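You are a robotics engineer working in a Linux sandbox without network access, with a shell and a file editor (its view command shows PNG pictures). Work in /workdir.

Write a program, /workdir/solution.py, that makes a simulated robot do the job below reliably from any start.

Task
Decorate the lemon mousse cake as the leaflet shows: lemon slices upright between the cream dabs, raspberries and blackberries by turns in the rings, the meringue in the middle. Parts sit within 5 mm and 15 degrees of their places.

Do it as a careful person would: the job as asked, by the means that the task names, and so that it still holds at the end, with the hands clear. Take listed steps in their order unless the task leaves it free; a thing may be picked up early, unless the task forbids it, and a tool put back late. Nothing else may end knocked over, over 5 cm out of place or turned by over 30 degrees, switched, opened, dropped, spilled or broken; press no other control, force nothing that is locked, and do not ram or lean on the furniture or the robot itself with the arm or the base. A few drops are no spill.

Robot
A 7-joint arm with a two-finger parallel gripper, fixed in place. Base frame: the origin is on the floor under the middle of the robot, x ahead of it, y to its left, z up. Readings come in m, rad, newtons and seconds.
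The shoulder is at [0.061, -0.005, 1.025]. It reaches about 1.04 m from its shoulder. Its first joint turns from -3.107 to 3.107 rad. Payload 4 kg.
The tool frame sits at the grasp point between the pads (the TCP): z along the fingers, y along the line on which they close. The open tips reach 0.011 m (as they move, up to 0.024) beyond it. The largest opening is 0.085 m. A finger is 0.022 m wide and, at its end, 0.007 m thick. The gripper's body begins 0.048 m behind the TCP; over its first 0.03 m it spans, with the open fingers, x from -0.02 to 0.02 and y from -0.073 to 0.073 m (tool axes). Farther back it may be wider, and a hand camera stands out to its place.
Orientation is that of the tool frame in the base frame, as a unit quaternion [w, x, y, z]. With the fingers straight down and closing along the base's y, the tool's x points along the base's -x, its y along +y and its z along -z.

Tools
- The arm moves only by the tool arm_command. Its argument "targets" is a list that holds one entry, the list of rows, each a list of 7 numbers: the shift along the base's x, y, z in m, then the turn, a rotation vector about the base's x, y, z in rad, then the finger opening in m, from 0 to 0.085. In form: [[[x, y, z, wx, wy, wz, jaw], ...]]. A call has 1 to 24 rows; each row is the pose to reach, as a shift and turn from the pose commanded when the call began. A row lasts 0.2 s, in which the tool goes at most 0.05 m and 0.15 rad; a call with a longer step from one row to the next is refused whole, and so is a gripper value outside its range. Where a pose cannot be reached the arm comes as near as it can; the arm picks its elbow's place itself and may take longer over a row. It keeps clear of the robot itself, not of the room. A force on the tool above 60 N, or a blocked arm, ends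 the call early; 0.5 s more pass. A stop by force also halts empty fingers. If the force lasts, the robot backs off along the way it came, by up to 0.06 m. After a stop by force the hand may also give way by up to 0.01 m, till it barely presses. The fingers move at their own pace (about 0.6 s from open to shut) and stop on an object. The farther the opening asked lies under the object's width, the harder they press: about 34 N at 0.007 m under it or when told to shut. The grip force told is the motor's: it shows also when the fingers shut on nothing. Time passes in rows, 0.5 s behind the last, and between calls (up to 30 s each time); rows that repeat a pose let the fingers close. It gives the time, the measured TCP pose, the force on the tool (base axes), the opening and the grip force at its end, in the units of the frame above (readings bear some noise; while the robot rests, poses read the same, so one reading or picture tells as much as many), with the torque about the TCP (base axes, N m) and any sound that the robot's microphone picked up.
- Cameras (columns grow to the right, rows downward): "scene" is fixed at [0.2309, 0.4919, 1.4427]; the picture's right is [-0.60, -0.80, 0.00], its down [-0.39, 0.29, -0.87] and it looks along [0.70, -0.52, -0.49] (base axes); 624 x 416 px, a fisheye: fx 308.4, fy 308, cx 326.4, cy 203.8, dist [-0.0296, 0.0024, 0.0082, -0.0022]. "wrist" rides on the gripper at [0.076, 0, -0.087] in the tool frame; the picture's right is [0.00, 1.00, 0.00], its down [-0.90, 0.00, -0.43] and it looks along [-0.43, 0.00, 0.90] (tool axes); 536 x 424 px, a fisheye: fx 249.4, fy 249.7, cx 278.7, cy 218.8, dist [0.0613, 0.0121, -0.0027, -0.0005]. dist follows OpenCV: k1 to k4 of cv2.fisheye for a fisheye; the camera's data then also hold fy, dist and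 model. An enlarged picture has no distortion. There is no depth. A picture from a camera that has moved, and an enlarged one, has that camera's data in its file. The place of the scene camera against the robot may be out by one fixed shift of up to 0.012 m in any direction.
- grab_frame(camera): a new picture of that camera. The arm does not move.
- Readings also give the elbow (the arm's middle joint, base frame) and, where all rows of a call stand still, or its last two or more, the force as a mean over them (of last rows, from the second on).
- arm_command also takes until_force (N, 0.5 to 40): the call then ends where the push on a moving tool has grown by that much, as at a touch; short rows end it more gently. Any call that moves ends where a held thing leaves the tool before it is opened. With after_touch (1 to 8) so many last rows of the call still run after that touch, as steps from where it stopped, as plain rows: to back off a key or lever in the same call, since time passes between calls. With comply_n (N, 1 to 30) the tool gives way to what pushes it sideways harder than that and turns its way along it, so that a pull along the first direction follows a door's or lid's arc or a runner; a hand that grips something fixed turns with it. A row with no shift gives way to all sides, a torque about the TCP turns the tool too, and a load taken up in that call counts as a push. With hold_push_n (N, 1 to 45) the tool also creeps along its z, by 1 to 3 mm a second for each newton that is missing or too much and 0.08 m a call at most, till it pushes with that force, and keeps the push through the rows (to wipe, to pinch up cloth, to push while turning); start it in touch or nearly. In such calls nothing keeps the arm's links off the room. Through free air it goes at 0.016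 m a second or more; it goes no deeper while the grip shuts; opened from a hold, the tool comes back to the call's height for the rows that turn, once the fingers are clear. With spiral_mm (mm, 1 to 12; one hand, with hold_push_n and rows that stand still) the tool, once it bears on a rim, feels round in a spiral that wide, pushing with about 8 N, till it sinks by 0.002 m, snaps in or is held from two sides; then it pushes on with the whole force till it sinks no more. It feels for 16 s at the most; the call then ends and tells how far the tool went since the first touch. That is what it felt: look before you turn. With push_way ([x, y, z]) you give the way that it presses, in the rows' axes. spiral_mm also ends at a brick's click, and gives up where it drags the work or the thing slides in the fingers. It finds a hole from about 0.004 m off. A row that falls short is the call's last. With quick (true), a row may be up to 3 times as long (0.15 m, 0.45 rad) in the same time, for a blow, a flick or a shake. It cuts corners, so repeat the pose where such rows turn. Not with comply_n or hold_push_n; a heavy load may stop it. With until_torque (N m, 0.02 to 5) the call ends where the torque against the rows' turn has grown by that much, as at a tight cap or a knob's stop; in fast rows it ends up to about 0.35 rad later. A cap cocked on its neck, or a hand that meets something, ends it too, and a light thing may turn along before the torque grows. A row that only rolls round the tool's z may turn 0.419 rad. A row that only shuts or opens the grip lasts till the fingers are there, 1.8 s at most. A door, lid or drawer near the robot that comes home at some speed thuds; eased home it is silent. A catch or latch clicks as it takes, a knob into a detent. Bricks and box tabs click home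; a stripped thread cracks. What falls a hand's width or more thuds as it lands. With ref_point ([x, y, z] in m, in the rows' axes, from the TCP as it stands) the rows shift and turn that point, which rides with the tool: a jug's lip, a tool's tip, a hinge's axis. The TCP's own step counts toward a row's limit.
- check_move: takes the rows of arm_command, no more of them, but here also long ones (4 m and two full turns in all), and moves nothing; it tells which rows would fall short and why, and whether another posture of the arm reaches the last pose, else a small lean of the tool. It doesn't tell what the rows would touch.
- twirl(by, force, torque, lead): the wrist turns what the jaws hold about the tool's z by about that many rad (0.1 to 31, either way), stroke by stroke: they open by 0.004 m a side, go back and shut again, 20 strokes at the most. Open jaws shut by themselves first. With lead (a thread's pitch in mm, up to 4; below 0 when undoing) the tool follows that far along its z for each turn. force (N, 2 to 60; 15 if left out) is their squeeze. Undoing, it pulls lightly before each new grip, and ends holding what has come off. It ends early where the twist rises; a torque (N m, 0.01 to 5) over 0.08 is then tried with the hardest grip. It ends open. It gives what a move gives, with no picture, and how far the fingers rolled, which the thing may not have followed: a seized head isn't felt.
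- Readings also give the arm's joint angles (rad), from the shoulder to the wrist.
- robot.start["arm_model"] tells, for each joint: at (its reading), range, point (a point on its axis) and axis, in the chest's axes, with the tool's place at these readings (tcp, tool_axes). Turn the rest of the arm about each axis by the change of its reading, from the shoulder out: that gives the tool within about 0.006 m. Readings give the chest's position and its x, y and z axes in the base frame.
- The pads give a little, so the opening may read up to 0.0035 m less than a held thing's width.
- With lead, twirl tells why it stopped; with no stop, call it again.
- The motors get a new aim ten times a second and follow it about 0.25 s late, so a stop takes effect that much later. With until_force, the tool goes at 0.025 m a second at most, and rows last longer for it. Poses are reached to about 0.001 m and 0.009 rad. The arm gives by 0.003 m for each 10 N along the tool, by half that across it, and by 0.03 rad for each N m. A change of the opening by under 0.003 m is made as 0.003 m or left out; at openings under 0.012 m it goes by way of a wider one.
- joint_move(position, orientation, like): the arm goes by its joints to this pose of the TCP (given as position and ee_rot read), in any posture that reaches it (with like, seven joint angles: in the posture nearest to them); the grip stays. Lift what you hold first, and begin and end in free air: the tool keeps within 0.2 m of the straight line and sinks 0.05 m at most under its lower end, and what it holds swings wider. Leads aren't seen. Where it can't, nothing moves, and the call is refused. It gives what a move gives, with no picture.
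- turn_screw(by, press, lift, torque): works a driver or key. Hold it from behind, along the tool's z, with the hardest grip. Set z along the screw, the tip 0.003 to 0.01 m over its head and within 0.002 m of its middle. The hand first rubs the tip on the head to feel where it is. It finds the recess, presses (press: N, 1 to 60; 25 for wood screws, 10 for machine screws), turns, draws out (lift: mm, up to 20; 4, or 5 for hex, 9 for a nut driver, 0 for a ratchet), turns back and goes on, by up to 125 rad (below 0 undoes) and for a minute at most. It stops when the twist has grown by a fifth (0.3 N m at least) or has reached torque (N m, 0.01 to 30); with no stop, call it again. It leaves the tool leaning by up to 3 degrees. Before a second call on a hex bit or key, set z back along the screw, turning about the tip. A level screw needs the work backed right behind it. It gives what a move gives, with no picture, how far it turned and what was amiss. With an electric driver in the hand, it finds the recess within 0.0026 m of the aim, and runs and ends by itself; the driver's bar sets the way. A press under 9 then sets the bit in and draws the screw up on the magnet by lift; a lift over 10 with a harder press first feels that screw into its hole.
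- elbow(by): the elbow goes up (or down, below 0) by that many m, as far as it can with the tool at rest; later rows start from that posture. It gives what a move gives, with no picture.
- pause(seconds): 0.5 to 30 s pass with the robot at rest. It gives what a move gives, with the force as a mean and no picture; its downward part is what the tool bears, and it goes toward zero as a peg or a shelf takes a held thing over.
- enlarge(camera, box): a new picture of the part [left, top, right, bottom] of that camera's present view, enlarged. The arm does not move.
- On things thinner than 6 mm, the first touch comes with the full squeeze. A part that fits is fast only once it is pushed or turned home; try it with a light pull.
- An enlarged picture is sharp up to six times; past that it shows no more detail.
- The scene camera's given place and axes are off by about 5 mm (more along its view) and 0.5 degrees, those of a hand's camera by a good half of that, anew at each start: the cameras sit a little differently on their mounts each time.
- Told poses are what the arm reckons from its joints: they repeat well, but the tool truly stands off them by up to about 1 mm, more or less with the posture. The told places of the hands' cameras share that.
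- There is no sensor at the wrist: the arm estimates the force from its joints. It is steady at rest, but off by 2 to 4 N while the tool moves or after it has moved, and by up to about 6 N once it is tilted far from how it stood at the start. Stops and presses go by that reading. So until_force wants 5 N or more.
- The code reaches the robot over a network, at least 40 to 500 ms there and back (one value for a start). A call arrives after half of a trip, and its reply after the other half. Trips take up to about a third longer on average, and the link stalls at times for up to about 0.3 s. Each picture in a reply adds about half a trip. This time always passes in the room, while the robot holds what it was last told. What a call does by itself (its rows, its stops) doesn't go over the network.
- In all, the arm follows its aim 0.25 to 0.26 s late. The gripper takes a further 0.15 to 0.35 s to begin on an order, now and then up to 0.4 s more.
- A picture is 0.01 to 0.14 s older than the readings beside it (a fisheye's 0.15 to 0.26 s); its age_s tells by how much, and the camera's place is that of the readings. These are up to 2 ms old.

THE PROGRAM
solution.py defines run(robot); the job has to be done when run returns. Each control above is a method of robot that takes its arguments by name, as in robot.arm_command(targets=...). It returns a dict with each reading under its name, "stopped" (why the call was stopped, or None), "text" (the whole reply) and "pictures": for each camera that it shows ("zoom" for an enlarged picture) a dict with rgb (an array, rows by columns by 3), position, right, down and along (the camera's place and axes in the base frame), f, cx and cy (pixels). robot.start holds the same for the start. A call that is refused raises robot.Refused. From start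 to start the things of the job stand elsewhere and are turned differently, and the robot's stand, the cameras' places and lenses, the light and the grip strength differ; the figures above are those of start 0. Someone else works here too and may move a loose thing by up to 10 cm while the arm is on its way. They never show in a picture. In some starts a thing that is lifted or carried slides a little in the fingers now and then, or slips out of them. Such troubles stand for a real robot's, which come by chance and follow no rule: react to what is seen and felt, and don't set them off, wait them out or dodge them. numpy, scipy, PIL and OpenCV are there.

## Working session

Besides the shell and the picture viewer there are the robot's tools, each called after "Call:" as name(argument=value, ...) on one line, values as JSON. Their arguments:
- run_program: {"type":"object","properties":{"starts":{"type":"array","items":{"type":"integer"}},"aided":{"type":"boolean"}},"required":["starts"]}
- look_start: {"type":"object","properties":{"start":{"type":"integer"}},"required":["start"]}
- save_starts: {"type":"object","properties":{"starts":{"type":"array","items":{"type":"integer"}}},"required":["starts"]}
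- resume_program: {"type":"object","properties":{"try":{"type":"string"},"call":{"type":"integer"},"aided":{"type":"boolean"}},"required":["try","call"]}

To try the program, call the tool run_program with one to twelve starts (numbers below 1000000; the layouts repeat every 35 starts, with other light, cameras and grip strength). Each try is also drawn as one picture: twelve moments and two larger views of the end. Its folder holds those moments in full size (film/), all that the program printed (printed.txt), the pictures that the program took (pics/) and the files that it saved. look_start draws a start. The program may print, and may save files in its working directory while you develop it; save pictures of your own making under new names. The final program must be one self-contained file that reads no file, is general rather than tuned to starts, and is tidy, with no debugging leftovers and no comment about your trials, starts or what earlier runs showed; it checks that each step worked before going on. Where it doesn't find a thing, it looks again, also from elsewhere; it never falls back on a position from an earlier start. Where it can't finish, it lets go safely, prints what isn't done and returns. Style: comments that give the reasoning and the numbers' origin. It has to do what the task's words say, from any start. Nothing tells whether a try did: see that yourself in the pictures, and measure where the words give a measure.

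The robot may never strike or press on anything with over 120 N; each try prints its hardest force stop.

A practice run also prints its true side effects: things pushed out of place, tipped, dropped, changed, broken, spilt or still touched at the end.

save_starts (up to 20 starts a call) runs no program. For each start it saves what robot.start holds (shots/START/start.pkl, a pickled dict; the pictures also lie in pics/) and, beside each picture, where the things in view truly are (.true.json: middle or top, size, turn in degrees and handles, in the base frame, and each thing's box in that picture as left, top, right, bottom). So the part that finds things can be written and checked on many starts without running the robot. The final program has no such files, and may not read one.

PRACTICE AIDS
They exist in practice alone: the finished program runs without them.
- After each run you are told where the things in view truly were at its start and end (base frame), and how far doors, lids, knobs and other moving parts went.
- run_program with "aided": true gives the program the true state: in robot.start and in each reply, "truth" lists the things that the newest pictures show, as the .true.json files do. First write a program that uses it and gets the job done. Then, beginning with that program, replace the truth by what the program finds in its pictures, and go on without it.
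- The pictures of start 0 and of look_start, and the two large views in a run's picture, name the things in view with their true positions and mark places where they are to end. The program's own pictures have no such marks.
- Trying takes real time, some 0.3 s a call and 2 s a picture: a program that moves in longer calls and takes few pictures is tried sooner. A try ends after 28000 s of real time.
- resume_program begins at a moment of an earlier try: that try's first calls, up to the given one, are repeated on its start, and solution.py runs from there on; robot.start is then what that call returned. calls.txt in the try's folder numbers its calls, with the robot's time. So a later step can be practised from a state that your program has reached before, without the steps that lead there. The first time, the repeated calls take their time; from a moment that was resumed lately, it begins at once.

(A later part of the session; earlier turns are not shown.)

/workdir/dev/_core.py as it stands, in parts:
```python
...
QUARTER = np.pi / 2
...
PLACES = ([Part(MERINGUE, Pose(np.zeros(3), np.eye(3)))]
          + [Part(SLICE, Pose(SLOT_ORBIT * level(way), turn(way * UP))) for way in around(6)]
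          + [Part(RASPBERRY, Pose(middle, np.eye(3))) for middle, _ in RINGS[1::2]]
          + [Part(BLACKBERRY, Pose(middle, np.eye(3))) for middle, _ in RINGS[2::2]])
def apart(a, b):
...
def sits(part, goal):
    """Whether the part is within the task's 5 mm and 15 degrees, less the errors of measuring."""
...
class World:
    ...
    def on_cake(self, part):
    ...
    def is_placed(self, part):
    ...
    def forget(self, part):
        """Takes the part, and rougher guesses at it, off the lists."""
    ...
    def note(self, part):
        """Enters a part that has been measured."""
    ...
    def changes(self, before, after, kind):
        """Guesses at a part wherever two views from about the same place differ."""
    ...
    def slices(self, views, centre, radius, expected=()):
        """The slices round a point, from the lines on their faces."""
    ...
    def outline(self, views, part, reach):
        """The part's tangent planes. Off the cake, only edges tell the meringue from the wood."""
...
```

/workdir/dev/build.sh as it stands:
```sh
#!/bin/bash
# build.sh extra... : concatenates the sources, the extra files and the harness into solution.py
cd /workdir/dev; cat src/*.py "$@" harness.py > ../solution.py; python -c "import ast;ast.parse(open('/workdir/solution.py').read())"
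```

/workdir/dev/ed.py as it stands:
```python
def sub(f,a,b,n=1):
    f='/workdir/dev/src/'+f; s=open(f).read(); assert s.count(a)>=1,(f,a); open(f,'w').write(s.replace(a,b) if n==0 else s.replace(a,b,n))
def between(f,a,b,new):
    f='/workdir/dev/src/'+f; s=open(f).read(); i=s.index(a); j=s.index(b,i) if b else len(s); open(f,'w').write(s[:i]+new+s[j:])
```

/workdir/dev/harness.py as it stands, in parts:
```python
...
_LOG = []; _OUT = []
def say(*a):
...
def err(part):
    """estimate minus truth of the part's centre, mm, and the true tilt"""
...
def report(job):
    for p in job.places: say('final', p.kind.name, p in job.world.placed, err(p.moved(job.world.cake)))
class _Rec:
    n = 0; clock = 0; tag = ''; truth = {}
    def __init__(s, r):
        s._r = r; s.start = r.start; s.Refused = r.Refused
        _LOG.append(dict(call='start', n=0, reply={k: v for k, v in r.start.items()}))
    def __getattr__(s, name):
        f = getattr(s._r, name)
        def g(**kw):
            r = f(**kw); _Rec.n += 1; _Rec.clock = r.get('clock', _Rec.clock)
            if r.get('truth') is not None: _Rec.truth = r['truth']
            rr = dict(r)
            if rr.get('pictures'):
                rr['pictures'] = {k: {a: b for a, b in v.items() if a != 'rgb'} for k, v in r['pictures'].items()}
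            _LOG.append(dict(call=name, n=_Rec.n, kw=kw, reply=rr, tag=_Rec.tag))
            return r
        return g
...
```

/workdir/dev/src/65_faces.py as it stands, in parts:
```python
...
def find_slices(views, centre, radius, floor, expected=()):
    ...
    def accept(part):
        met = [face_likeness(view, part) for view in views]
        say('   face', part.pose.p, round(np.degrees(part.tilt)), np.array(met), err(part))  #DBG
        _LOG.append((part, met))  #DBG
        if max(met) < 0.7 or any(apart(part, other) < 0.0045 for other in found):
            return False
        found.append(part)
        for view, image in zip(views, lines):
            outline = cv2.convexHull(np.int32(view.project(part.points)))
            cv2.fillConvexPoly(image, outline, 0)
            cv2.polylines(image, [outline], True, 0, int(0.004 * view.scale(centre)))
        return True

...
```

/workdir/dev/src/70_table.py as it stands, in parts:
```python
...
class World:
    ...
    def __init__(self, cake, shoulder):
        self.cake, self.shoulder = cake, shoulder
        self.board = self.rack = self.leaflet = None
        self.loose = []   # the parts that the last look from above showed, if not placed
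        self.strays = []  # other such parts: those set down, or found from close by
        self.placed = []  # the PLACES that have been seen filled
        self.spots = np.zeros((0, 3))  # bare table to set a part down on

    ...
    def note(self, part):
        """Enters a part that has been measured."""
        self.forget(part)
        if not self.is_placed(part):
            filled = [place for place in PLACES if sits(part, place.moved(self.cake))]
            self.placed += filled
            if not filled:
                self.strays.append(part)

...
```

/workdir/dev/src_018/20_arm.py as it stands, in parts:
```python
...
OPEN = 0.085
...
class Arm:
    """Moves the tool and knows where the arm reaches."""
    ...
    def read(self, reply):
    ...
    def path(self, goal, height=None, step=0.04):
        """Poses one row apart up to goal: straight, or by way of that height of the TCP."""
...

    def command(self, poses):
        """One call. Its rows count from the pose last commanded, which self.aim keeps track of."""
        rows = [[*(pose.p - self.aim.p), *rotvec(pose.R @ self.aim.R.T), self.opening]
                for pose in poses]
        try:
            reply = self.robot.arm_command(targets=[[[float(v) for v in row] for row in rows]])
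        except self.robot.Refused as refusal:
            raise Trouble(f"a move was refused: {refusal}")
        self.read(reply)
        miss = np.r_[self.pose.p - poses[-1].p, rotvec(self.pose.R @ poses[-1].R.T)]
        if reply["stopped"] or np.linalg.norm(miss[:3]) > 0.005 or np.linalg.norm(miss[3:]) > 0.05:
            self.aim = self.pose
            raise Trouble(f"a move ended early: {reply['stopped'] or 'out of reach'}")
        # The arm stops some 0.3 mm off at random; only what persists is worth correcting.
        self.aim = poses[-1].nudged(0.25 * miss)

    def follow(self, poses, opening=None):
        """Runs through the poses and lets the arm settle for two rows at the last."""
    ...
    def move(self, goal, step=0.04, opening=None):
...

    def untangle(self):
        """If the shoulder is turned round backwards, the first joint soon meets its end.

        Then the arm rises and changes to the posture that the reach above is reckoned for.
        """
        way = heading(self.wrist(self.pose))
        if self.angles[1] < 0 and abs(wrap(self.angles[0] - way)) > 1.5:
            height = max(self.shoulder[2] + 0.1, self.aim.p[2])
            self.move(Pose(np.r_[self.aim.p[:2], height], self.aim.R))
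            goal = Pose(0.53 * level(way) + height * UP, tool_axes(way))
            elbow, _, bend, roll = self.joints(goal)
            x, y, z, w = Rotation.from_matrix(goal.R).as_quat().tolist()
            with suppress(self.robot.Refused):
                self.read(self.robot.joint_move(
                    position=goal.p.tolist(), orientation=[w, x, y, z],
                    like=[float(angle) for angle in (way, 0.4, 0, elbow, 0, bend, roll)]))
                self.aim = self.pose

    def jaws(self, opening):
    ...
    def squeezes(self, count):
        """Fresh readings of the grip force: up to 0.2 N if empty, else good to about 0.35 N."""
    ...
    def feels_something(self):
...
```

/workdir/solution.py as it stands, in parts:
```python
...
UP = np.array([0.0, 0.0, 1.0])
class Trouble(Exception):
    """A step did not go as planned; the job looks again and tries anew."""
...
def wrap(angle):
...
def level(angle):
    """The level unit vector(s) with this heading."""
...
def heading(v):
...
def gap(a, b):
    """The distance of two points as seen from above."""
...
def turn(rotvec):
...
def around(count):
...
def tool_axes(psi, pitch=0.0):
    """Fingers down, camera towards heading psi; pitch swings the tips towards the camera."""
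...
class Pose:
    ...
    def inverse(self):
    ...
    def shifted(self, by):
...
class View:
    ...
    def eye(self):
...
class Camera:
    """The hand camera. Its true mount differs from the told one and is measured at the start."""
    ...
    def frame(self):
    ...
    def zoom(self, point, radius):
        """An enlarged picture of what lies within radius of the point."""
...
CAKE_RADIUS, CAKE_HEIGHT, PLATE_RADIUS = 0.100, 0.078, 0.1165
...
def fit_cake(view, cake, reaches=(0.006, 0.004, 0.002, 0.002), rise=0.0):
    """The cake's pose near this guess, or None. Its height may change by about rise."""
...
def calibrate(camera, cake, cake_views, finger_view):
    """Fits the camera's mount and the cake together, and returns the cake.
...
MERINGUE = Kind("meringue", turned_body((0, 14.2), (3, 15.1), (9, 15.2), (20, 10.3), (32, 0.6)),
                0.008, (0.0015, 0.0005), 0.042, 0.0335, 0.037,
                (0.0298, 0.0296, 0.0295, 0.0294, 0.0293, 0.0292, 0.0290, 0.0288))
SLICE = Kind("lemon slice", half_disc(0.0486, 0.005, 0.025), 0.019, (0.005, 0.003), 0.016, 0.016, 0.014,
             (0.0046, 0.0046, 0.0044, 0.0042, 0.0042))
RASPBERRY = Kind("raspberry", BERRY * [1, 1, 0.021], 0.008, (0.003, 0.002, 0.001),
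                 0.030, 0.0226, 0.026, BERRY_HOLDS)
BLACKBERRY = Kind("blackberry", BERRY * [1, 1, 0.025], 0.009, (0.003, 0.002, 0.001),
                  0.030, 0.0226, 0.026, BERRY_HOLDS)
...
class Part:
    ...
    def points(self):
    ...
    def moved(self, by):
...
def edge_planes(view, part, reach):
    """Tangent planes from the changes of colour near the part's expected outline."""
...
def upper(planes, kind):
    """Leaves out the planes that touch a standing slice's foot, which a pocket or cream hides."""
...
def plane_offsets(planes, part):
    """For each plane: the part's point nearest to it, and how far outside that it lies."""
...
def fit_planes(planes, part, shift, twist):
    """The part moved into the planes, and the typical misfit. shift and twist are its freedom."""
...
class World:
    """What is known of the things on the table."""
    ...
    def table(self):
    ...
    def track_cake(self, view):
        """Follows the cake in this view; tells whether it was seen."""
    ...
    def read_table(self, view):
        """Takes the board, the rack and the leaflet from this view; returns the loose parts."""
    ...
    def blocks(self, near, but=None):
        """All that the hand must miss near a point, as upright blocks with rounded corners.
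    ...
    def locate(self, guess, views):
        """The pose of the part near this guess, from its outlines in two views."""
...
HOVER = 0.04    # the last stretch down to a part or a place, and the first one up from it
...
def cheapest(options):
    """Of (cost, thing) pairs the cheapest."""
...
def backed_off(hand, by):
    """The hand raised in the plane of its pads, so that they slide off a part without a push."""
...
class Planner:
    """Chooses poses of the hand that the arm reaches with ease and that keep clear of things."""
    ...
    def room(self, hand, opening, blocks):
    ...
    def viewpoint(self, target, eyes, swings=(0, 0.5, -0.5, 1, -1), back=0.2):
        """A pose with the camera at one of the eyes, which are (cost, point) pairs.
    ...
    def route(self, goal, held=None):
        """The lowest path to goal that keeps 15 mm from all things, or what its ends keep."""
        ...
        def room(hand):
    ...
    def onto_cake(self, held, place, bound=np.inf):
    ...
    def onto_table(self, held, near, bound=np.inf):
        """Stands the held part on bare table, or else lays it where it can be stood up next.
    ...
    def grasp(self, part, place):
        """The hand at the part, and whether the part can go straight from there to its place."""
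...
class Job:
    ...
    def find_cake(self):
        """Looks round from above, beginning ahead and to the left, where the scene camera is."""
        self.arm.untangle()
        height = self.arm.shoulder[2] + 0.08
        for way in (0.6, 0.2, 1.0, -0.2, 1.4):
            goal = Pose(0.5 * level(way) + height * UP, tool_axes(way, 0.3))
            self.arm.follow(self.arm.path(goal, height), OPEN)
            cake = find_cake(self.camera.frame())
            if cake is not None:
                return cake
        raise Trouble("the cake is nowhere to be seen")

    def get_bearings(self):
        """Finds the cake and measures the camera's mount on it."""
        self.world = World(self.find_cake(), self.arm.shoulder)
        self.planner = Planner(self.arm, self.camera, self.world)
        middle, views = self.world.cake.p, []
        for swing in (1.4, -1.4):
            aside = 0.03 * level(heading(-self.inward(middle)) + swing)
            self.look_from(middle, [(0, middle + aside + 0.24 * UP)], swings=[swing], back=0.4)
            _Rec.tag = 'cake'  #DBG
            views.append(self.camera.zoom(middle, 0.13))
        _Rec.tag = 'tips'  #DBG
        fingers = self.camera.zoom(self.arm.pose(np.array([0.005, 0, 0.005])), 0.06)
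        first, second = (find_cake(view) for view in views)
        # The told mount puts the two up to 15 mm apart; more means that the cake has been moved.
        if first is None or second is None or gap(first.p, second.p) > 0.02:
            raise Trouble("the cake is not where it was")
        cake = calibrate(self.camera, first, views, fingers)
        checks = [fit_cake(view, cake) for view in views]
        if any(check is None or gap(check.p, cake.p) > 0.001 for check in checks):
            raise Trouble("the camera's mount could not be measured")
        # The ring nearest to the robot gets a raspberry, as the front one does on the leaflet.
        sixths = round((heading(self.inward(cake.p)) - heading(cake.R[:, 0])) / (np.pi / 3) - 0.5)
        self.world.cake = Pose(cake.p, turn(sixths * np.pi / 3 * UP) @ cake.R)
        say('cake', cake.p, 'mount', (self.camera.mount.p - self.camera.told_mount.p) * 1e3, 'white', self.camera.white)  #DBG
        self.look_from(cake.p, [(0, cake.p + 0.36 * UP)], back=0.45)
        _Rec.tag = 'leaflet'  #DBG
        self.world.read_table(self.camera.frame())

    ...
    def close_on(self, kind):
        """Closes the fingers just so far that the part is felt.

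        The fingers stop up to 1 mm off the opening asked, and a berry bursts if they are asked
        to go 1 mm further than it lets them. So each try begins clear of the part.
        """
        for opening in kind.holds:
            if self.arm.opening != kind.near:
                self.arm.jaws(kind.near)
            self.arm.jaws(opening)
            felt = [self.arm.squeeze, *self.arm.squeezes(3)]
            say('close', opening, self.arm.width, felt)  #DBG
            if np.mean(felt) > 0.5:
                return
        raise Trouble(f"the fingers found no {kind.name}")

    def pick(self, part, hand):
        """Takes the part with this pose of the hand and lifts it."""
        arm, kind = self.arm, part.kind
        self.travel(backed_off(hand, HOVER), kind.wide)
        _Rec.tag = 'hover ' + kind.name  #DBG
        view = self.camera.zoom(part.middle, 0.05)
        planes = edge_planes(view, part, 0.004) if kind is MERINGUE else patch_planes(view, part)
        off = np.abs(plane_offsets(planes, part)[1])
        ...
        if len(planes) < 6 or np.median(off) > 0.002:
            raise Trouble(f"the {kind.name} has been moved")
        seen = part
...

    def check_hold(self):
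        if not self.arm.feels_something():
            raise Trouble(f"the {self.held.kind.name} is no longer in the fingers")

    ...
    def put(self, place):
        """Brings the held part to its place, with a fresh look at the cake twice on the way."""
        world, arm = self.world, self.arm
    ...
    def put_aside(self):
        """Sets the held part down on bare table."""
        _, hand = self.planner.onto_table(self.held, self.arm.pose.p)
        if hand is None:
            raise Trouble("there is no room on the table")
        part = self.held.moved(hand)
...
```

```bash
cd /workdir/dev && cat > src/90_job.py <<'EOF'
# ------------------------------------------------------------------ the job

class Job:
    """Looks, takes one part a step nearer to its place, looks again; and so on till all is done."""

    def __init__(self, robot):
        self.arm = Arm(robot)
        self.camera = Camera(robot, self.arm)
        # A fit to a picture that shows something unforeseen may fail in numpy or OpenCV, too.
        self.mishaps = (Trouble, robot.Refused, ValueError, cv2.error)
        self.world = self.planner = None
        self.overview = None  # the last picture of the whole table
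        self.held = None      # the part in the fingers, in the tool frame
        self.missing = None   # the kind of a part that has just gone astray
        self.leads = []       # guesses at where such a part may lie
        self.failed = []      # where attempts at a part have come to nothing

    def travel(self, goal, opening=None):
        if opening is not None and not self.held:
            self.arm.opening = opening
        self.arm.follow(self.planner.route(goal, self.held))

    def look_from(self, target, eyes, **options):
        self.travel(self.planner.viewpoint(target, eyes, **options))

    def inward(self, point):
        return level(heading(self.arm.shoulder - point))

    # Looking

    def find_cake(self):
        """Looks round from above, beginning ahead and to the left, where the scene camera is."""
        self.arm.untangle()
        height = self.arm.shoulder[2] + 0.08
        for way in (0.6, 0.2, 1.0, -0.2, 1.4):
            goal = Pose(0.5 * level(way) + height * UP, tool_axes(way, 0.3))
            self.arm.follow(self.arm.path(goal, height), OPEN)
            cake = find_cake(self.camera.frame())
            if cake is not None:
                return cake
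        raise Trouble("the cake is nowhere to be seen")

    def get_bearings(self):
        """Finds the cake, measures the camera's mount on it, and looks what stands round it."""
        self.world = World(self.find_cake(), self.arm.shoulder)
        self.planner = Planner(self.arm, self.camera, self.world)
        middle, views = self.world.cake.p, []
        for swing in (1.4, -1.4):
            aside = 0.03 * level(heading(-self.inward(middle)) + swing)
            self.look_from(middle, [(0, middle + aside + 0.24 * UP)], swings=[swing], back=0.4)
            _Rec.tag = 'cake'  #DBG
            views.append(self.camera.zoom(middle, 0.13))
        _Rec.tag = 'tips'  #DBG
        fingers = self.camera.zoom(self.arm.pose(np.array([0.005, 0, 0.005])), 0.06)
        first, second = (find_cake(view) for view in views)
        # The told mount puts the two up to 15 mm apart; more means that the cake has been moved.
        if first is None or second is None or gap(first.p, second.p) > 0.02:
            raise Trouble("the cake is not where it was")
        cake = calibrate(self.camera, first, views, fingers)
        checks = [fit_cake(view, cake) for view in views]
        if any(check is None or gap(check.p, cake.p) > 0.001 for check in checks):
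            raise Trouble("the camera's mount could not be measured")
        # The ring nearest to the robot gets a raspberry, as the front one does on the leaflet.
        sixths = round((heading(self.inward(cake.p)) - heading(cake.R[:, 0])) / (np.pi / 3) - 0.5)
        self.world.cake = Pose(cake.p, turn(sixths * np.pi / 3 * UP) @ cake.R)
        say('cake', cake.p, 'mount', (self.camera.mount.p - self.camera.told_mount.p) * 1e3, 'white', self.camera.white)  #DBG
        self.look_from(cake.p, [(0, cake.p + 0.36 * UP)], back=0.45)
        _Rec.tag = 'leaflet'  #DBG
        self.world.read_table(self.camera.frame())

    def survey(self, aside=0.0):
        """Maps the table from above the cake, or from that far to one side of it."""
        world = self.world
        inward = self.inward(world.cake.p)
        over = world.cake.p + aside * np.cross(UP, inward)
        self.look_from(over, [(10 * by, over + by * inward + (0.32 if aside else 0.40) * UP)
                              for by in (0.06, 0.12, 0.18)], back=0.08)
        _Rec.tag = 'survey'  #DBG
        view = self.camera.frame()
        if not world.track_cake(view):
            raise Trouble("the cake is not to be made out")
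        world.read_table(view)
        say('survey', world.cake.p, [sum(p.kind is k for p in world.loose) for k in (MERINGUE, SLICE, RASPBERRY, BLACKBERRY)], 'strays', len(world.strays), 'placed', len(world.placed), 'board', bool(world.board), 'rack', bool(world.rack), 'leaflet', bool(world.leaflet))  #DBG
        if not aside:
            if self.missing and self.overview:
                self.leads += world.changes(self.overview, view, self.missing)
                say('leads', [(np.round(p.middle, 3), err(p)) for p in self.leads])  #DBG
            self.overview = view

    def from_above(self, middle):
        """Two close views of a point, 0.11 m apart."""
        inward = self.inward(middle)
        self.look_from(middle, [(3 * by, middle + by * inward + 0.26 * UP)
                                for by in (0.02, 0.06, 0.10, 0.14)])
        _Rec.tag = 'A ' + _Rec.kind  #DBG
        first = self.camera.zoom(middle, 0.075)
        self.look_from(middle, [(-0.2 * way @ inward, first.eye.p + 0.11 * way)
                                for way in level(around(12))])
        _Rec.tag = 'B ' + _Rec.kind  #DBG
        return [first, self.camera.zoom(middle, 0.075)]

    def from_the_sides(self, middle, radius, ways):
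        """Two views at 32 degrees to the plumb line, from two of the (cost, level way) pairs."""
        views = []
        for _ in range(2):
            self.look_from(middle, [(cost, middle + 0.135 * way + 0.215 * UP) for cost, way in ways],
                           swings=np.arange(-2.4, 2.5, 0.3), back=0.35)
            _Rec.tag = 'side ' + _Rec.kind  #DBG
            views.append(self.camera.zoom(middle, radius))
            taken = level(heading(views[0].eye.p - middle))
            # A third of a turn on is best: no face is edge-on to both, and depths come out well.
            ways = [(cost + abs(way @ taken + 0.5), way) for cost, way in ways if way @ taken < 0.6]
        return views

    def examine(self, guess):
        """Measures a part and what lies next to it from close by, and returns it."""
        world, kind, middle = self.world, guess.kind, guess.middle
        _Rec.kind = kind.name  #DBG
        if kind is SLICE:
            ways = level(around(12) + heading(guess.pose.R[:, 0]))
            views = self.from_the_sides(middle, 0.065, [
                (2 - 2 * abs(way @ guess.pose.R[:, 1]), way) for way in ways])
        else:
            views = self.from_above(middle)
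        # Measuring the cake in the same views cancels much of their errors.
        if world.on_cake(guess) and not (seen := fit_cake(views[-1], world.cake)):
            raise Trouble("the cake has been moved")
        if world.on_cake(guess): say('   cake', (seen.p - world.cake.p) * 1e3, fit_cake.quality)  #DBG
        world.forget(guess)
        if kind is SLICE:
            near = [part for part in world.decoration
                    if part.kind is SLICE and gap(part.middle, middle) < 0.08]
            found = world.slices(views, middle, 0.04, [guess] + near)
        else:
            found = []
            for other in [guess] + world.loose:
                if other.kind is not SLICE and gap(other.middle, middle) < 0.055:
                    with suppress(Trouble):
                        found.append(world.locate(other, views))
        found = [part for part in found if not world.is_placed(part)]
        for part in found:
            world.note(part)
        distance, part = cheapest((gap(part.middle, middle), part)
                                  for part in found if part.kind is kind)
        if distance > 0.028:
            raise Trouble(f"the {kind.name} is not where it seemed")
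        return part

    def inspect(self):
        """Looks the whole cake over. What does not clearly sit at its place counts as a stray."""
        world = self.world
        _Rec.kind = 'cake'  #DBG
        views = self.from_the_sides(world.cake.p, 0.11, [
            (0, way) for way in level(around(6) + heading(world.cake.R[:, 0]))])
        if not all(world.track_cake(view) for view in views):
            raise Trouble("the cake has been moved")
        goals = world.decoration
        found = world.slices(views, world.cake.p, CAKE_RADIUS,
                             [goal for goal in goals if goal.kind is SLICE])
        for goal in goals:
            if goal.kind is not SLICE:
                with suppress(Trouble):
                    found.append(world.locate(goal, views))
        for place, goal in zip(world.placed[:], goals):
            if not any(sits(part, goal) for part in found):
                say('DOUBT', place.kind.name, PLACES.index(place), err(goal))  #DBG
                world.placed.remove(place)
                world.strays.append(goal)
        for part in found:
            if part.kind is SLICE:
                world.note(part)

    def choose(self, kind):
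        """The likeliest guess at a part of this kind; if none is promising, looks from the sides.

        What lies astray on the cake comes first, as it may be in the way.
        """
        world, best = self.world, (np.inf, None)
        for aside in (0.2, -0.2, None):
            for rank, parts in ((0, world.strays), (0.3, world.loose), (1.1, self.leads)):
                best = cheapest([best] + [
                    (rank - 2 * (parts is world.strays and world.on_cake(part))
                     + sum(gap(part.middle, spot) < 0.02 for spot in self.failed)
                     + 0.2 * gap(part.middle, self.arm.shoulder), part)
                    for part in parts if part.kind is kind])
            if best[0] < 2 or not aside:
                break
            with suppress(Trouble):
                self.survey(aside)
        if best[1] is None:
            # From above, the cake's side and its plate are what may hide a part.
            self.leads += [Part(kind, Pose(world.cake.p + 0.125 * level(way) - CAKE_HEIGHT * UP,
                                           turn((way + QUARTER) * UP))) for way in around(10)]
            raise Trouble(f"no {kind.name} is to be seen")
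        self.leads = [part for part in self.leads if part is not best[1]]
        return best[1]

    # Handling

    def close_on(self, grip):
        """Closes the fingers just so far that the part is felt.

        The fingers stop up to 1 mm off the opening asked, and a berry bursts if they are asked
        to go 1 mm further than it lets them. So each try begins clear of the part.
        """
        for press in grip.presses:
            if abs(self.arm.opening - grip.near) > 0.001:
                self.arm.jaws(grip.near)
            self.arm.jaws(grip.width - press)
            felt = [self.arm.squeeze, *self.arm.squeezes(3)]
            say('close', grip.width - press, self.arm.width, felt)  #DBG
            if np.mean(felt) > 0.5:
                return
        raise Trouble("the fingers found nothing")

    def look_again(self, part):
        """The part as it shows from just over it: someone may have moved it."""
        kind = part.kind
        if kind is SLICE and gap(part.middle, self.world.cake.p) < PLATE_RADIUS + 0.025:
            return part  # seen edge-on, it does not stand out from the cake
        _Rec.tag = 'hover ' + kind.name  #DBG
        view = self.camera.zoom(part.middle, 0.05)
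        planes = self.world.outline([view], part, 0.004)
        off = np.abs(plane_offsets(planes, part)[1])
        say('hover', len(planes), np.median(off) * 1e3 if len(off) else None, err(part))  #DBG
        if len(planes) < 6 or np.median(off) > 0.002:
            raise Trouble(f"the {kind.name} has been moved")
        for reach in (0.003, 0.0015) if part.upright and not self.world.on_cake(part) else ():
            part, _ = fit_planes(upper(edge_planes(view, part, reach), kind), part,
                                 [0.002, 0.002, 0], [0, 0, 0])
        say('refit', err(part))  #DBG
        return part

    def pick(self, part, hand, grip):
        """Takes the part with this pose of the hand and lifts it."""
        arm = self.arm
        self.travel(backed_off(hand, HOVER), grip.wide)
        seen = self.look_again(part)
        hand = hand.shifted(seen.pose.p - part.pose.p)
        arm.lower(hand)
        self.world.forget(part)
        # Closing brings the part into the middle between the pads.
        pose = arm.pose.inverse() * seen.pose
        self.held = Part(part.kind, pose.shifted([0, -pose(grip.waist * UP)[1], 0]), grip)
        self.close_on(grip)
        say('closed', err(self.held.moved(arm.pose)))  #DBG
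        arm.move(backed_off(hand, HOVER), step=0.015)
        self.check_hold()
        say('lifted', err(self.held.moved(arm.pose)))  #DBG

    def check_hold(self):
        if not self.arm.feels_something():
            raise Trouble(f"the {self.held.kind.name} is no longer in the fingers")

    def let_go(self, hand, part):
        """Lowers the held part till it touches, or at most to this pose, and lets it go.

        It may have slid down in the fingers. The arm's push grows by 3 N for each mm, its
        reading wanders by 1 N, and the cake dents from 7 N: so 1 mm steps, and a stop at 2.5 N.
        """
        arm, pushes = self.arm, []
        for height in np.arange(9, -1, -1) * 0.001:
            arm.move(backed_off(hand, height), step=0.015)
            pushes.append(arm.push)
            if arm.push - np.median(pushes) > 2.5:
                break
        say('pushes', np.round(pushes, 1), err(self.held.moved(arm.pose)))  #DBG
        grip, self.held = self.held.grip, None
        self.world.strays.append(part)
        arm.jaws(grip.free)
        arm.move(backed_off(hand, HOVER), step=0.015)

    def put(self, place):
        """Brings the held part to its place, with a fresh look at the cake twice on the way."""
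        world, arm = self.world, self.arm
        _, hand = self.planner.onto_cake(self.held, place)
        if hand is None:
            return self.put_aside()
        goal = world.cake.inverse() * hand
        say('put', PLACES.index(place), 'heading', np.degrees(wrap(heading(hand.R[:, 0]) - heading(hand.p))))  #DBG
        self.travel(backed_off(hand, HOVER))
        for height in (0.012, 0):
            before = world.cake
            _Rec.tag = 'over%d ' % (height * 1e3) + place.kind.name  #DBG
            if not world.track_cake(self.camera.frame()) or gap(world.cake.p, before.p) > 0.005:
                raise Trouble("the cake has been moved")
            self.check_hold()
            say('over', (world.cake.p - before.p) * 1e3, fit_cake.quality, err(self.held.moved(arm.pose)))  #DBG
            hand = world.cake * goal
            if height:
                arm.lower(backed_off(hand, height))
        part = place.moved(world.cake)
        self.let_go(hand, part)
        self.missing = part.kind  # unless it is seen there
        self.examine(part)
        self.missing = None
        if place not in world.placed:
            raise Trouble(f"the {part.kind.name} does not sit right")

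    def put_aside(self):
        """Sets the held part down on bare table."""
        _, hand = self.planner.onto_table(self.held, self.arm.pose.p)
        if hand is None:
            raise Trouble("there is no room on the table")
        part = self.held.moved(hand)
        say('aside', part.pose.p, 'tilt', np.degrees(part.tilt))  #DBG
        self.travel(backed_off(hand, HOVER))
        self.check_hold()
        self.arm.lower(backed_off(hand, 0.012))
        self.let_go(hand, part.moved(Pose((self.world.table - part.points[:, 2].min()) * UP, np.eye(3))))

    def get_clear(self):
        """After a trouble: finds out whether a part is still held, and lifts the hand clear."""
        arm = self.arm
        if self.held and not arm.feels_something():
            self.camera.frame(); say('LOST', [(t['centre'], t['tilt']) for t in _Rec.truth or () if self.held.kind.name in t['name'] and 'rack' not in t['name']], self.arm.pose.p)  #DBG
            lost, self.held = self.held, None
            self.missing = lost.kind
            arm.jaws(lost.grip.free)
        if self.planner.room(arm.pose, arm.opening, self.world.blocks(arm.pose.p)) < 0.02:
            arm.move(backed_off(arm.aim, HOVER), step=0.015)
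        arm.untangle()

    # The order of things

    def open_places(self, kind):
        return [place for place in PLACES if place.kind is kind and place not in self.world.placed]

    def place_for(self, kind, near=None):
        """The open place nearest to a point, or else the farthest out, while there is most room."""
        def distance(place):
            middle = self.world.cake(place.middle)
            return -gap(middle, self.arm.shoulder) if near is None else gap(middle, near)

        return min(self.open_places(kind), key=distance)

    def step(self, kind):
        """One attempt to bring a part of this kind nearer to a place."""
        world = self.world
        self.survey()
        if self.held:
            return self.put(self.place_for(self.held.kind))
        if self.missing is SLICE:  # from above it does not show on the glaze
            self.inspect()
        self.missing = None
        guess = self.choose(kind)
        self.failed.append(guess.middle)
        part = self.examine(guess)
        if not world.is_placed(part) and self.open_places(kind):
            place = self.place_for(kind, part.middle if world.on_cake(part) else None)
            world.forget(part)  # it is not in its own way
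            try:
                hand, grip, direct = self.planner.grasp(part, place)
            finally:
                world.note(part)
            self.pick(part, hand, grip)
            self.failed.pop()
            self.put(place) if direct else self.put_aside()

    def persist(self, action, done, tries):
        """Repeats an action till it is done, or till it has come to nothing so often in a row."""
        troubles = 0
        for _ in range(3 * tries):
            if done() or troubles >= tries:
                break
            try:
                if self.planner:
                    self.planner.troubles = troubles
                    if troubles:
                        self.get_clear()
                say('---', troubles)  #DBG
                action()
                troubles = 0
            except self.mishaps as mishap:
                say('TROUBLE', mishap if isinstance(mishap, Trouble) else _tb.format_exc(), 'at', self.arm.pose.p, _Rec.tag)  #DBG
                troubles += 1
                print(f"Trying again: {mishap}.") if 0 else None  #DBG

    def attempt(self, action, tries):
        """Tells whether the action has run through in one of so many tries."""
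        results = []
        self.persist(lambda: results.append(action()), lambda: results, tries)
        return bool(results)

    def run(self):
        if not self.attempt(self.get_bearings, 4):
            return print("Not done: the cake was not found, and nothing has been touched.")
        for last in (False, False, True):
            for kind in (MERINGUE, SLICE, RASPBERRY, BLACKBERRY):
                self.persist(lambda: self.step(kind), lambda: not self.open_places(kind), 10)
                self.attempt(self.empty_hand, 3)
            # Placing one part may have disturbed another.
            if last or (self.attempt(self.final_look, 3) and len(self.world.placed) == len(PLACES)):
                break
        self.attempt(self.survey, 3)  # this leaves the hand high above the table
        for place in PLACES:
            if place not in self.world.placed:
                print(f"Not done: a {place.kind.name} is missing from its place.")
        report(self)  #DBG

    def empty_hand(self):
        if self.held:
            self.get_clear()
        if self.held:
            self.put_aside()

    def final_look(self):
        self.survey()
        self.inspect()


def run(robot):
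    Job(robot).run()
EOF
python - <<'EOF'
from ed import *
f='20_arm.py'
sub(f,'''    def command(self, poses):''','''    def command(self, poses, **options):''')
sub(f,'''self.robot.arm_command(targets=[[[float(v) for v in row] for row in rows]])''','''self.robot.arm_command(targets=[np.array(rows).tolist()], **options)''')
sub(f,'''    def untangle(self):''','''    def lower(self, goal):
        """A short move among things, which ends at a touch. 8 N is twice the force's error."""
        self.command(self.path(goal, step=0.015) + [goal] * 2, until_force=8)

    def untangle(self):''')
s=open('harness.py').read()
s=s.replace("for p in job.places: say(","for p in PLACES: say(").replace("tag = ''; truth","tag = ''; kind = ''; truth")
open('harness.py','w').write(s)
sub('65_faces.py',"        _LOG.append((part, met))  #DBG\n","")
EOF
./build.sh && python -c "
import sys; sys.path.insert(0,'/workdir'); import solution"; python -m pyflakes ../solution.py 2>&1 | head
```

```text
python3.13: No module named pyflakes
```

```bash
cd /workdir/dev && python - <<'EOF'
from ed import *
f='90_job.py'
sub(f,"        self.failed = []      # where attempts at a part have come to nothing\n","        self.failed = []      # the guesses at which an attempt has come to nothing\n")
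between(f,"    def choose(self, kind):","    # Handling",'''    def likeliest(self, kind):
        """The most promising guess at a part of this kind, and its cost; each failure adds 1."""
        world = self.world
        # If all else fails: from above, it is the cake that may hide a part.
        beside = [Part(kind, Pose(world.cake.p + 0.125 * level(way) - CAKE_HEIGHT * UP,
                                  turn((way + QUARTER) * UP))) for way in around(10)]
        # What lies astray on the cake comes first, as it may be in the way.
        ranks = ((-2, filter(world.on_cake, world.strays + world.loose)), (0, world.strays),
                 (0.3, world.loose), (1.5, self.leads + self.failed), (4, beside))
        return cheapest((rank + sum(apart(part, other) < 0.02 for other in self.failed)
                         + 0.2 * gap(part.middle, self.arm.shoulder), part)
                        for rank, parts in ranks for part in parts if part.kind is kind)

    def choose(self, kind):
        """The part to go for next. If none is promising, it first looks from the sides."""
        best = self.likeliest(kind)
        for aside in (0.2, -0.2):
            if best[0] > 2:
                with suppress(Trouble):
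                    self.survey(aside)
                best = cheapest([best, self.likeliest(kind)])
        say('choose', best[0], best[1].middle)  #DBG
        return best[1]

''')
sub(f,"        self.failed.append(guess.middle)\n","        self.failed.append(guess)\n")
sub(f,"""        self.missing = part.kind  # unless it is seen there
        self.examine(part)
        self.missing = None
        if place not in world.placed:
            raise Trouble(f"the {part.kind.name} does not sit right")
""","""        with suppress(Trouble):
            self.examine(part)
        if place not in world.placed:
            self.missing = part.kind
            self.failed.append(part)
            raise Trouble(f"the {part.kind.name} is not seen to sit right")
""")
sub(f,"""                    self.planner.troubles = troubles
                    if troubles:
                        self.get_clear()
""","""                    self.planner.troubles = troubles
                    self.get_clear()
""")
sub(f,"""                print(f"Trying again: {mishap}.") if 0 else None  #DBG
""","")
sub(f,"""        if self.held:
            self.get_clear()
        if self.held:
            self.put_aside()""","""        if self.held:
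            self.put_aside()""")
sub(f,'"""After a trouble: finds out whether','"""Finds out whether')
sub('70_table.py',"""            if not filled:
                self.strays.append(part)""","""            if not filled:
                (self.strays if self.on_cake(part) else self.loose).append(part)""")
sub('70_table.py',"""        self.loose = []   # the parts that the last look from above showed, if not placed
        self.strays = []  # other such parts: those set down, or found from close by
""","""        self.loose = []   # the parts that are not placed; each look from above begins anew
        self.strays = []  # those that such a look may miss: on the cake, or just set down
""")
EOF
./build.sh
```

```text
(no output)
```

Call:
run_program(starts=[8,7,25], aided=true)

```text
start 8: the program ran to its end; ended at 1028 s after 604 calls; force stops 0; side effects: none; picture: runs/019_start8/film.png
truly, at the start (base frame, m): lemon mousse cake middle [0.581, 0.4, 0.784], turned -35.0 degrees; lemon slice middle [0.455, 0.543, 0.76], turned -144.0 degrees; lemon slice middle [0.436, 0.568, 0.76], turned -144.0 degrees; lemon slice middle [0.418, 0.593, 0.76], turned -144.0 degrees; lemon slice middle [0.4, 0.618, 0.76], turned -144.0 degrees; lemon slice middle [0.381, 0.643, 0.76], turned -144.0 degrees; lemon slice middle [0.363, 0.668, 0.76], turned -144.0 degrees; raspberry middle [0.702, 0.137, 0.751], turned 149.0 degrees; blackberry middle [0.635, 0.199, 0.753], turned -9.0 degrees; raspberry middle [0.733, 0.286, 0.759], turned -173.0 degrees; blackberry middle [0.781, 0.059, 0.753], turned 72.0 degrees; raspberry middle [0.863, 0.192, 0.751], turned 137.0 degrees; blackberry middle [0.672, 0.281, 0.75], turned 30.0 degrees; toasted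 meringue middle [0.804, 0.175, 0.764], turned 135.0 degrees
truly, at the end (base frame, m): lemon mousse cake middle [0.581, 0.4, 0.784], turned -35.0 degrees; lemon slice middle [0.526, 0.439, 0.83], turned 145.0 degrees; lemon slice middle [0.575, 0.332, 0.83], turned -95.0 degrees; lemon slice middle [0.521, 0.373, 0.83], turned -155.0 degrees; lemon slice middle [0.641, 0.428, 0.83], turned -155.0 degrees; lemon slice middle [0.586, 0.467, 0.83], turned -95.0 degrees; lemon slice middle [0.635, 0.363, 0.83], turned 145.0 degrees; raspberry middle [0.657, 0.393, 0.829], turned -173.0 degrees; blackberry middle [0.625, 0.462, 0.831], turned 0.0 degrees; raspberry middle [0.549, 0.47, 0.829], turned -164.0 degrees; blackberry middle [0.506, 0.406, 0.831], turned 113.0 degrees; raspberry middle [0.537, 0.339, 0.829], turned 72.0 degrees; blackberry middle [0.613, 0.331, 0.831], turned 78.0 degrees; toasted meringue middle [0.582, 0.4, 0.834], turned 161.0 degrees

start 7: the program ran to its end; ended at 1747 s after 984 calls; force stops 0; side effects: none; picture: runs/019_start7/film.png
truly, at the start (base frame, m): lemon mousse cake middle [0.514, 0.18, 0.784], turned -35.0 degrees; lemon slice middle [0.393, 0.34, 0.76], turned -135.0 degrees; lemon slice middle [0.371, 0.362, 0.76], turned -135.0 degrees; lemon slice middle [0.349, 0.384, 0.76], turned -135.0 degrees; lemon slice middle [0.327, 0.406, 0.76], turned -135.0 degrees; lemon slice middle [0.305, 0.427, 0.76], turned -135.0 degrees; lemon slice middle [0.283, 0.449, 0.76], turned -135.0 degrees; raspberry middle [0.69, -0.01, 0.759], turned -60.0 degrees; blackberry middle [0.653, 0.069, 0.761], turned 14.0 degrees; raspberry middle [0.693, -0.068, 0.751], turned -91.0 degrees; blackberry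 middle [0.666, 0.14, 0.75], turned -132.0 degrees; blackberry middle [0.734, 0.098, 0.753], turned -48.0 degrees; toasted meringue middle [0.769, -0.002, 0.764], turned 135.0 degrees; fruit slice rack middle [0.338, 0.395, 0.748], turned -45.0 degrees
truly, at the end (base frame, m): lemon mousse cake middle [0.514, 0.18, 0.784], turned -35.0 degrees; lemon slice middle [0.459, 0.219, 0.83], turned 145.0 degrees; lemon slice middle [0.453, 0.152, 0.83], turned -155.0 degrees; lemon slice middle [0.575, 0.208, 0.83], turned -155.0 degrees; lemon slice middle [0.569, 0.141, 0.83], turned 145.0 degrees; lemon slice middle [0.52, 0.246, 0.83], turned -95.0 degrees; lemon slice middle [0.508, 0.112, 0.83], turned -95.0 degrees; raspberry middle [0.557, 0.242, 0.829], turned -34.0 degrees; blackberry middle [0.59, 0.172, 0.831], turned 37.0 degrees; raspberry middle [0.546, 0.111, 0.829], turned -112.0 degrees; blackberry middle [0.482, 0.249, 0.831], turned 17.0 degrees; raspberry middle [0.439, 0.187, 0.829], turned 109.0 degrees; blackberry middle [0.47, 0.118, 0.831], turned -129.0 degrees; toasted meringue middle [0.514, 0.179, 0.834], turned 160.0 degrees

start 25: the program ran to its end; ended at 1172 s after 636 calls; force stops 0; side effects: none; picture: runs/019_start25/film.png
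truly, at the start (base frame, m): lemon mousse cake middle [0.544, 0.251, 0.784], turned -48.0 degrees; lemon slice middle [0.385, 0.33, 0.76], turned -145.0 degrees; lemon slice middle [0.368, 0.356, 0.76], turned -145.0 degrees; lemon slice middle [0.35, 0.381, 0.76], turned -145.0 degrees; lemon slice middle [0.333, 0.407, 0.76], turned -145.0 degrees; lemon slice middle [0.315, 0.432, 0.76], turned -145.0 degrees; lemon slice middle [0.297, 0.458, 0.76], turned -145.0 degrees; raspberry middle [0.824, -0.059, 0.749], turned 49.0 degrees; blackberry middle [0.703, 0.031, 0.761], turned 85.0 degrees; raspberry middle [0.723, -0.025, 0.759], turned 177.0 degrees; blackberry middle [0.587, 0.034, 0.753], turned -140.0 degrees; raspberry middle [0.902, -0.013, 0.751], turned 130.0 degrees; blackberry middle [0.654, -0.016, 0.753], turned -133.0 degrees; toasted meringue middle [0.769, -0.002, 0.764], turned 135.0 degrees; fruit slice rack middle [0.341, 0.394, 0.748], turned -55.0 degrees
truly, at the end (base frame, m): lemon mousse cake middle [0.544, 0.251, 0.784], turned -48.0 degrees; lemon slice middle [0.499, 0.301, 0.83], turned 132.0 degrees; lemon slice middle [0.609, 0.265, 0.83], turned -168.0 degrees; lemon slice middle [0.523, 0.188, 0.83], turned -108.0 degrees; lemon slice middle [0.478, 0.238, 0.83], turned -168.0 degrees; lemon slice middle [0.565, 0.314, 0.83], turned -108.0 degrees; lemon slice middle [0.588, 0.202, 0.83], turned 132.0 degrees; raspberry middle [0.528, 0.326, 0.829], turned 158.0 degrees; blackberry middle [0.471, 0.275, 0.831], turned 159.0 degrees; raspberry middle [0.616, 0.227, 0.829], turned -111.0 degrees; blackberry middle [0.6, 0.302, 0.831], turned -129.0 degrees; raspberry middle [0.487, 0.201, 0.829], turned 81.0 degrees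; blackberry middle [0.558, 0.177, 0.831], turned 179.0 degrees; toasted meringue middle [0.543, 0.251, 0.834], turned 162.0 degrees; fruit slice rack middle [0.341, 0.394, 0.748], turned -55.0 degrees
```

```bash
cd /workdir/dev && python score.py 019 | cut -c1-170 | head -70
```

```text
019_start25 OK   m 1.0 | l 0.6 0.7 0.9 1.2 0.9 1.3 | r 0.9 0.8 1.1 | b 1.0 0.7 1.9
      [52 94] TROUBLE the lemon slice cannot be got at at [0.4122 0.298  0.9033] side lemon slice
      [95 185] TROUBLE the lemon slice cannot be got at at [0.3608 0.3391 0.9033] side lemon slice
      [102 205] TROUBLE the lemon slice cannot be got at at [0.3432 0.3645 0.9029] side lemon slice
      [179 360] TROUBLE the lemon slice cannot be got at at [0.4075 0.2955 0.9033] side lemon slice
      [186 379] TROUBLE the lemon slice cannot be got at at [0.3642 0.3427 0.9026] side lemon slice
      [193 399] TROUBLE the lemon slice cannot be got at at [0.3415 0.3634 0.9034] side lemon slice
019_start7 OK   m 1.0 | l 0.8 0.7 0.7 0.8 0.9 1.4 | r 0.8 0.5 0.9 | b 1.5 0.5 0.7
      [53 94] TROUBLE the lemon slice cannot be got at at [0.3537 0.3587 0.897 ] side lemon slice
      [60 116] TROUBLE the lemon slice cannot be got at at [0.3822 0.3265 0.8972] side lemon slice
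      [207 402] TROUBLE the lemon slice cannot be got at at [0.3861 0.3308 0.8971] side lemon slice
      [214 422] TROUBLE the lemon slice cannot be got at at [0.4098 0.3099 0.8971] side lemon slice
      [463 876] TROUBLE the raspberry is not seen to sit right at [0.3161 0.0708 0.9759] B raspberry
      [527 983] TROUBLE the raspberry is not seen to sit right at [0.2576 0.1417 0.9821] B raspberry
      [598 1098] TROUBLE the raspberry is not seen to sit right at [0.3153 0.0698 0.9759] B raspberry
      [662 1208] TROUBLE the raspberry is not seen to sit right at [0.3157 0.07   0.9766] B raspberry
      [664 1211] TROUBLE there is no place to look from at [0.3997 0.1361 1.112 ] survey
      [666 1214] TROUBLE there is no place to look from at [0.3996 0.136  1.112 ] survey
      [672 1222] TROUBLE the raspberry is not where it seemed at [0.313  0.1275 0.9308] B raspberry
      [678 1232] TROUBLE the raspberry is not where it seemed at [0.2223 0.172  0.9147] B raspberry
      [684 1241] TROUBLE the raspberry is not where it seemed at [0.4482 0.0251 0.9779] B raspberry
      [690 1249] TROUBLE the raspberry is not where it seemed at [0.3639 0.3031 0.9135] B raspberry
      [696 1258] TROUBLE the raspberry is not where it seemed at [0.3752 0.2211 0.9782] B raspberry
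      [702 1267] TROUBLE the raspberry is not where it seemed at [0.2078 0.4187 0.9138] B raspberry
      [708 1276] TROUBLE the raspberry is not where it seemed at [0.3925 0.2938 0.9843] B raspberry
      [869 1552] TROUBLE the raspberry is not where it seemed at [0.3267 0.3474 0.8946] B raspberry
      [875 1563] TROUBLE the raspberry is not where it seemed at [ 0.5822 -0.0059  0.8913] B raspberry
      [881 1575] TROUBLE the raspberry is not where it seemed at [0.537  0.0643 0.9073] B raspberry
      [902 1617] TROUBLE a move ended early: out of reach at [0.5146 0.2774 0.9084] hover raspberry
      [903 1619] TROUBLE a move ended early: out of reach at [0.5149 0.2763 0.9526] hover raspberry
      [904 1620] TROUBLE a move ended early: out of reach at [0.5147 0.2746 0.9983] hover raspberry
      [905 1621] TROUBLE a move ended early: out of reach at [0.5142 0.273  1.0197] hover raspberry
      [906 1622] TROUBLE a move ended early: out of reach at [0.5136 0.2721 1.0319] hover raspberry
      [907 1624] TROUBLE a move ended early: out of reach at [0.5157 0.271  1.043 ] hover raspberry
      [909 1626] TROUBLE a move ended early: out of reach at [0.5152 0.27   1.0564] hover raspberry
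      [910 1627] TROUBLE a move ended early: out of reach at [0.5157 0.2691 1.0634] hover raspberry
      [911 1628] TROUBLE a move ended early: out of reach at [0.5163 0.268  1.07  ] hover raspberry
      [912 1629] TROUBLE a move ended early: out of reach at [0.5179 0.2677 1.0759] hover raspberry
      [914 1631] TROUBLE a move ended early: out of reach at [0.518  0.2663 1.0813] hover raspberry
      [915 1632] TROUBLE a move ended early: out of reach at [0.5188 0.2662 1.0875] hover raspberry
      [916 1633] TROUBLE a move ended early: out of reach at [0.5193 0.2651 1.0924] hover raspberry
      [917 1634] TROUBLE a move ended early: out of reach at [0.5192 0.2635 1.1032] hover raspberry
      [919 1637] TROUBLE a move ended early: out of reach at [0.5198 0.2633 1.1075] hover raspberry
      [920 1638] TROUBLE a move ended early: out of reach at [0.5209 0.2622 1.1127] hover raspberry
      [976 1735] TROUBLE the raspberry is not seen to sit right at [0.2593 0.1717 0.9755] B raspberry
      [982 1744] TROUBLE the raspberry is not where it seemed at [0.3024 0.1261 0.9782] B raspberry
019_start8 OK   m 1.0 | l 0.8 1.4 1.6 0.9 1.0 1.8 | r 0.7 1.2 1.4 | b 0.7 1.1 0.5
      [55 107] TROUBLE the lemon slice cannot be got at at [0.4664 0.5008 0.9034] side lemon slice
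      [61 123] TROUBLE the lemon slice cannot be got at at [0.4486 0.5257 0.9035] side lemon slice
      [67 138] TROUBLE the lemon slice cannot be got at at [0.4412 0.5624 0.9035] side lemon slice
      [175 326] TROUBLE the lemon slice cannot be got at at [0.4675 0.5009 0.9033] side lemon slice
      [181 341] TROUBLE the lemon slice cannot be got at at [0.4424 0.5211 0.9035] side lemon slice
      [187 357] TROUBLE the lemon slice cannot be got at at [0.4446 0.5644 0.9032] side lemon slice
```

```bash
cd /workdir/dev && sed -n 14,50p ../runs/019_start25/out.txt | cut -c1-190; echo ...; awk -F'[][ ]' '$2>=455 && $2<=475' ../runs/019_start7/out.txt | cut -c1-190
```

```text
[25 48] lifted err [0.3 0.  1.1] t0
[25 48] put 0 heading 2.3656
[27 53] over [ 0.4933 -0.3071  0.    ] 0.8479 err [0.8 0.3 1.1] t0
[29 56] over [-0.0473  0.1347  0.    ] 0.8367 err [-0.   0.5  0.8] t0
[39 70] pushes [ 0.4 -0.8 -0.6  0.1 -0.8 -0.8 -0.3 -0.5  0.7 -1.3] err [0.4 0.1 1.2] t0
[45 78]    cake [-0.6508 -0.3999  0.    ] 0.8895
[45 78]    upright z 2.187 1.469
[45 78] locate meringue [0.5421 0.2523 0.8187] tilt 0 misfit 1.4079 64 err [-0.9  1.3  0.7] t0
[45 78] --- 0
[45 78] --- 0
[47 81] survey [0.5432 0.2512 0.8187] [0, 6, 3, 3] strays 0 placed 1 board True rack True leaflet True
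[47 81] choose 0.3929 [0.3831 0.3337 0.756 ]
[52 94]    face [0.3832 0.3327 0.7434] 1 [-0.182   0.9732] err [-1.8  2.9 -4.2] t0
[52 94]    face [0.3674 0.3563 0.7484] 0 [0.9074 0.9633] err [-0.6  0.2  0.9] t0
[52 94] slice [0.3823 0.3342 0.7407] tilt 1 True err [-2.7  4.2 -6.8] t0
[52 94] slice [0.3675 0.3562 0.7487] tilt 0 True err [-0.5  0.2  1.2] t0
[52 94] TROUBLE the lemon slice cannot be got at at [0.4122 0.298  0.9033] side lemon slice
[52 94] --- 1
[54 101] survey [0.5432 0.2508 0.8187] [0, 6, 3, 3] strays 0 placed 1 board True rack True leaflet True
[54 101] choose 0.3945 [0.3663 0.3599 0.756 ]
[59 114]    face [0.3666 0.3572 0.7453] 1 [-0.2052  0.964 ] err [-1.5  1.4 -2.2] t0
[59 114]    face [0.3499 0.3816 0.7481] 0 [0.9333 0.9658] err [-0.1  0.7  0.6] t0
[59 114]    face [0.3852 0.3305 0.748 ] 0 [0.9537 0.9705] err [0.3 0.5 0.5] t0
[59 114] slice [0.3676 0.3562 0.7487] tilt 1 True err [-0.4  0.2  1.2] t0
[59 114] slice [0.3499 0.382  0.7487] tilt 0 True err [-0.1  1.   1.2] t0
[59 114] slice [0.3852 0.3302 0.7487] tilt 0 True err [0.2 0.2 1.2] t0
[59 114] grasp True grip 0 cost 0.0555 anew 0.0125 held [ 0.      0.     38.4109] lean 0.0
[61 119] hover 32 0.656 err [-0.4  0.2  1.2] t0
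[61 119] refit err [-0.4 -0.2  1.2] t0
[66 128] close 0.0046 0.0023 [36.3, 35.7, 35.6, 35.1]
[66 128] closed err [-0.5  0.4  0.4] t1
[67 130] lifted err [-0.5 -0.1  0.9] t1
[67 130] put 4 heading -11.5493
[69 134] over [0.7055 0.4828 0.    ] 0.9892 err [-0.4 -0.   0.8] t1
[71 137] over [0.1493 0.0365 0.    ] 0.9792 err [ 0.1 -0.6  0.6] t1
[81 152] pushes [-0.  -0.7 -1.1  0.3 -0.8 -1.4 -1.7 -1.5 -1.2 -1.9] err [0.3 0.3 0.7] t1
[88 166]    cake [-0.9796 -0.0899  0.    ] 0.8163
...
[457 868] pushes [0.2 0.6 0.  0.4 0.4 1.7 1.1 0.5 0.9 0.4] err [ 0.1 -0.4  0.8] t0
[463 876]    cake [-1.0399  0.4807  0.    ] 0.7213
[463 876] locate raspberry [0.4389 0.1873 0.8203] tilt 13 misfit 0.2977 64 err [-1.  -0.9  1.5] t0
[463 876] TROUBLE the raspberry is not seen to sit right at [0.3161 0.0708 0.9759] B raspberry
[463 876] --- 1
[465 879] survey [0.5132 0.1799 0.8183] [0, 0, 1, 3] strays 1 placed 9 board True rack True leaflet True
[465 879] leads [(array([0.714, 0.017, 0.754]), 'err [168.3 -94.1 -74.2] t0'), (array([0.532, 0.202, 0.83 ]), 'err [-25.3 -40.3   2.4] t0'), (array([ 0.663, -0.12 ,  0.754]), 'err [ 116.7 -2
[465 879] choose -0.9162 [0.4366 0.1868 0.8294]
[469 884]    cake [-0.5194 -0.8111  0.    ] 0.7195
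[469 884] locate raspberry [0.4391 0.1875 0.8196] tilt 14 misfit 0.2989 64 err [-0.9 -1.   0.8] t0
[469 884] grasp False grip 0 cost 1.367 anew 0.1926 held [ 1.6633  0.     31.1788] lean 6.9074
[471 890] hover 32 0.5377 err [-0.9 -1.   0.8] t0
[471 890] refit err [-0.9 -1.   0.8] t0
```

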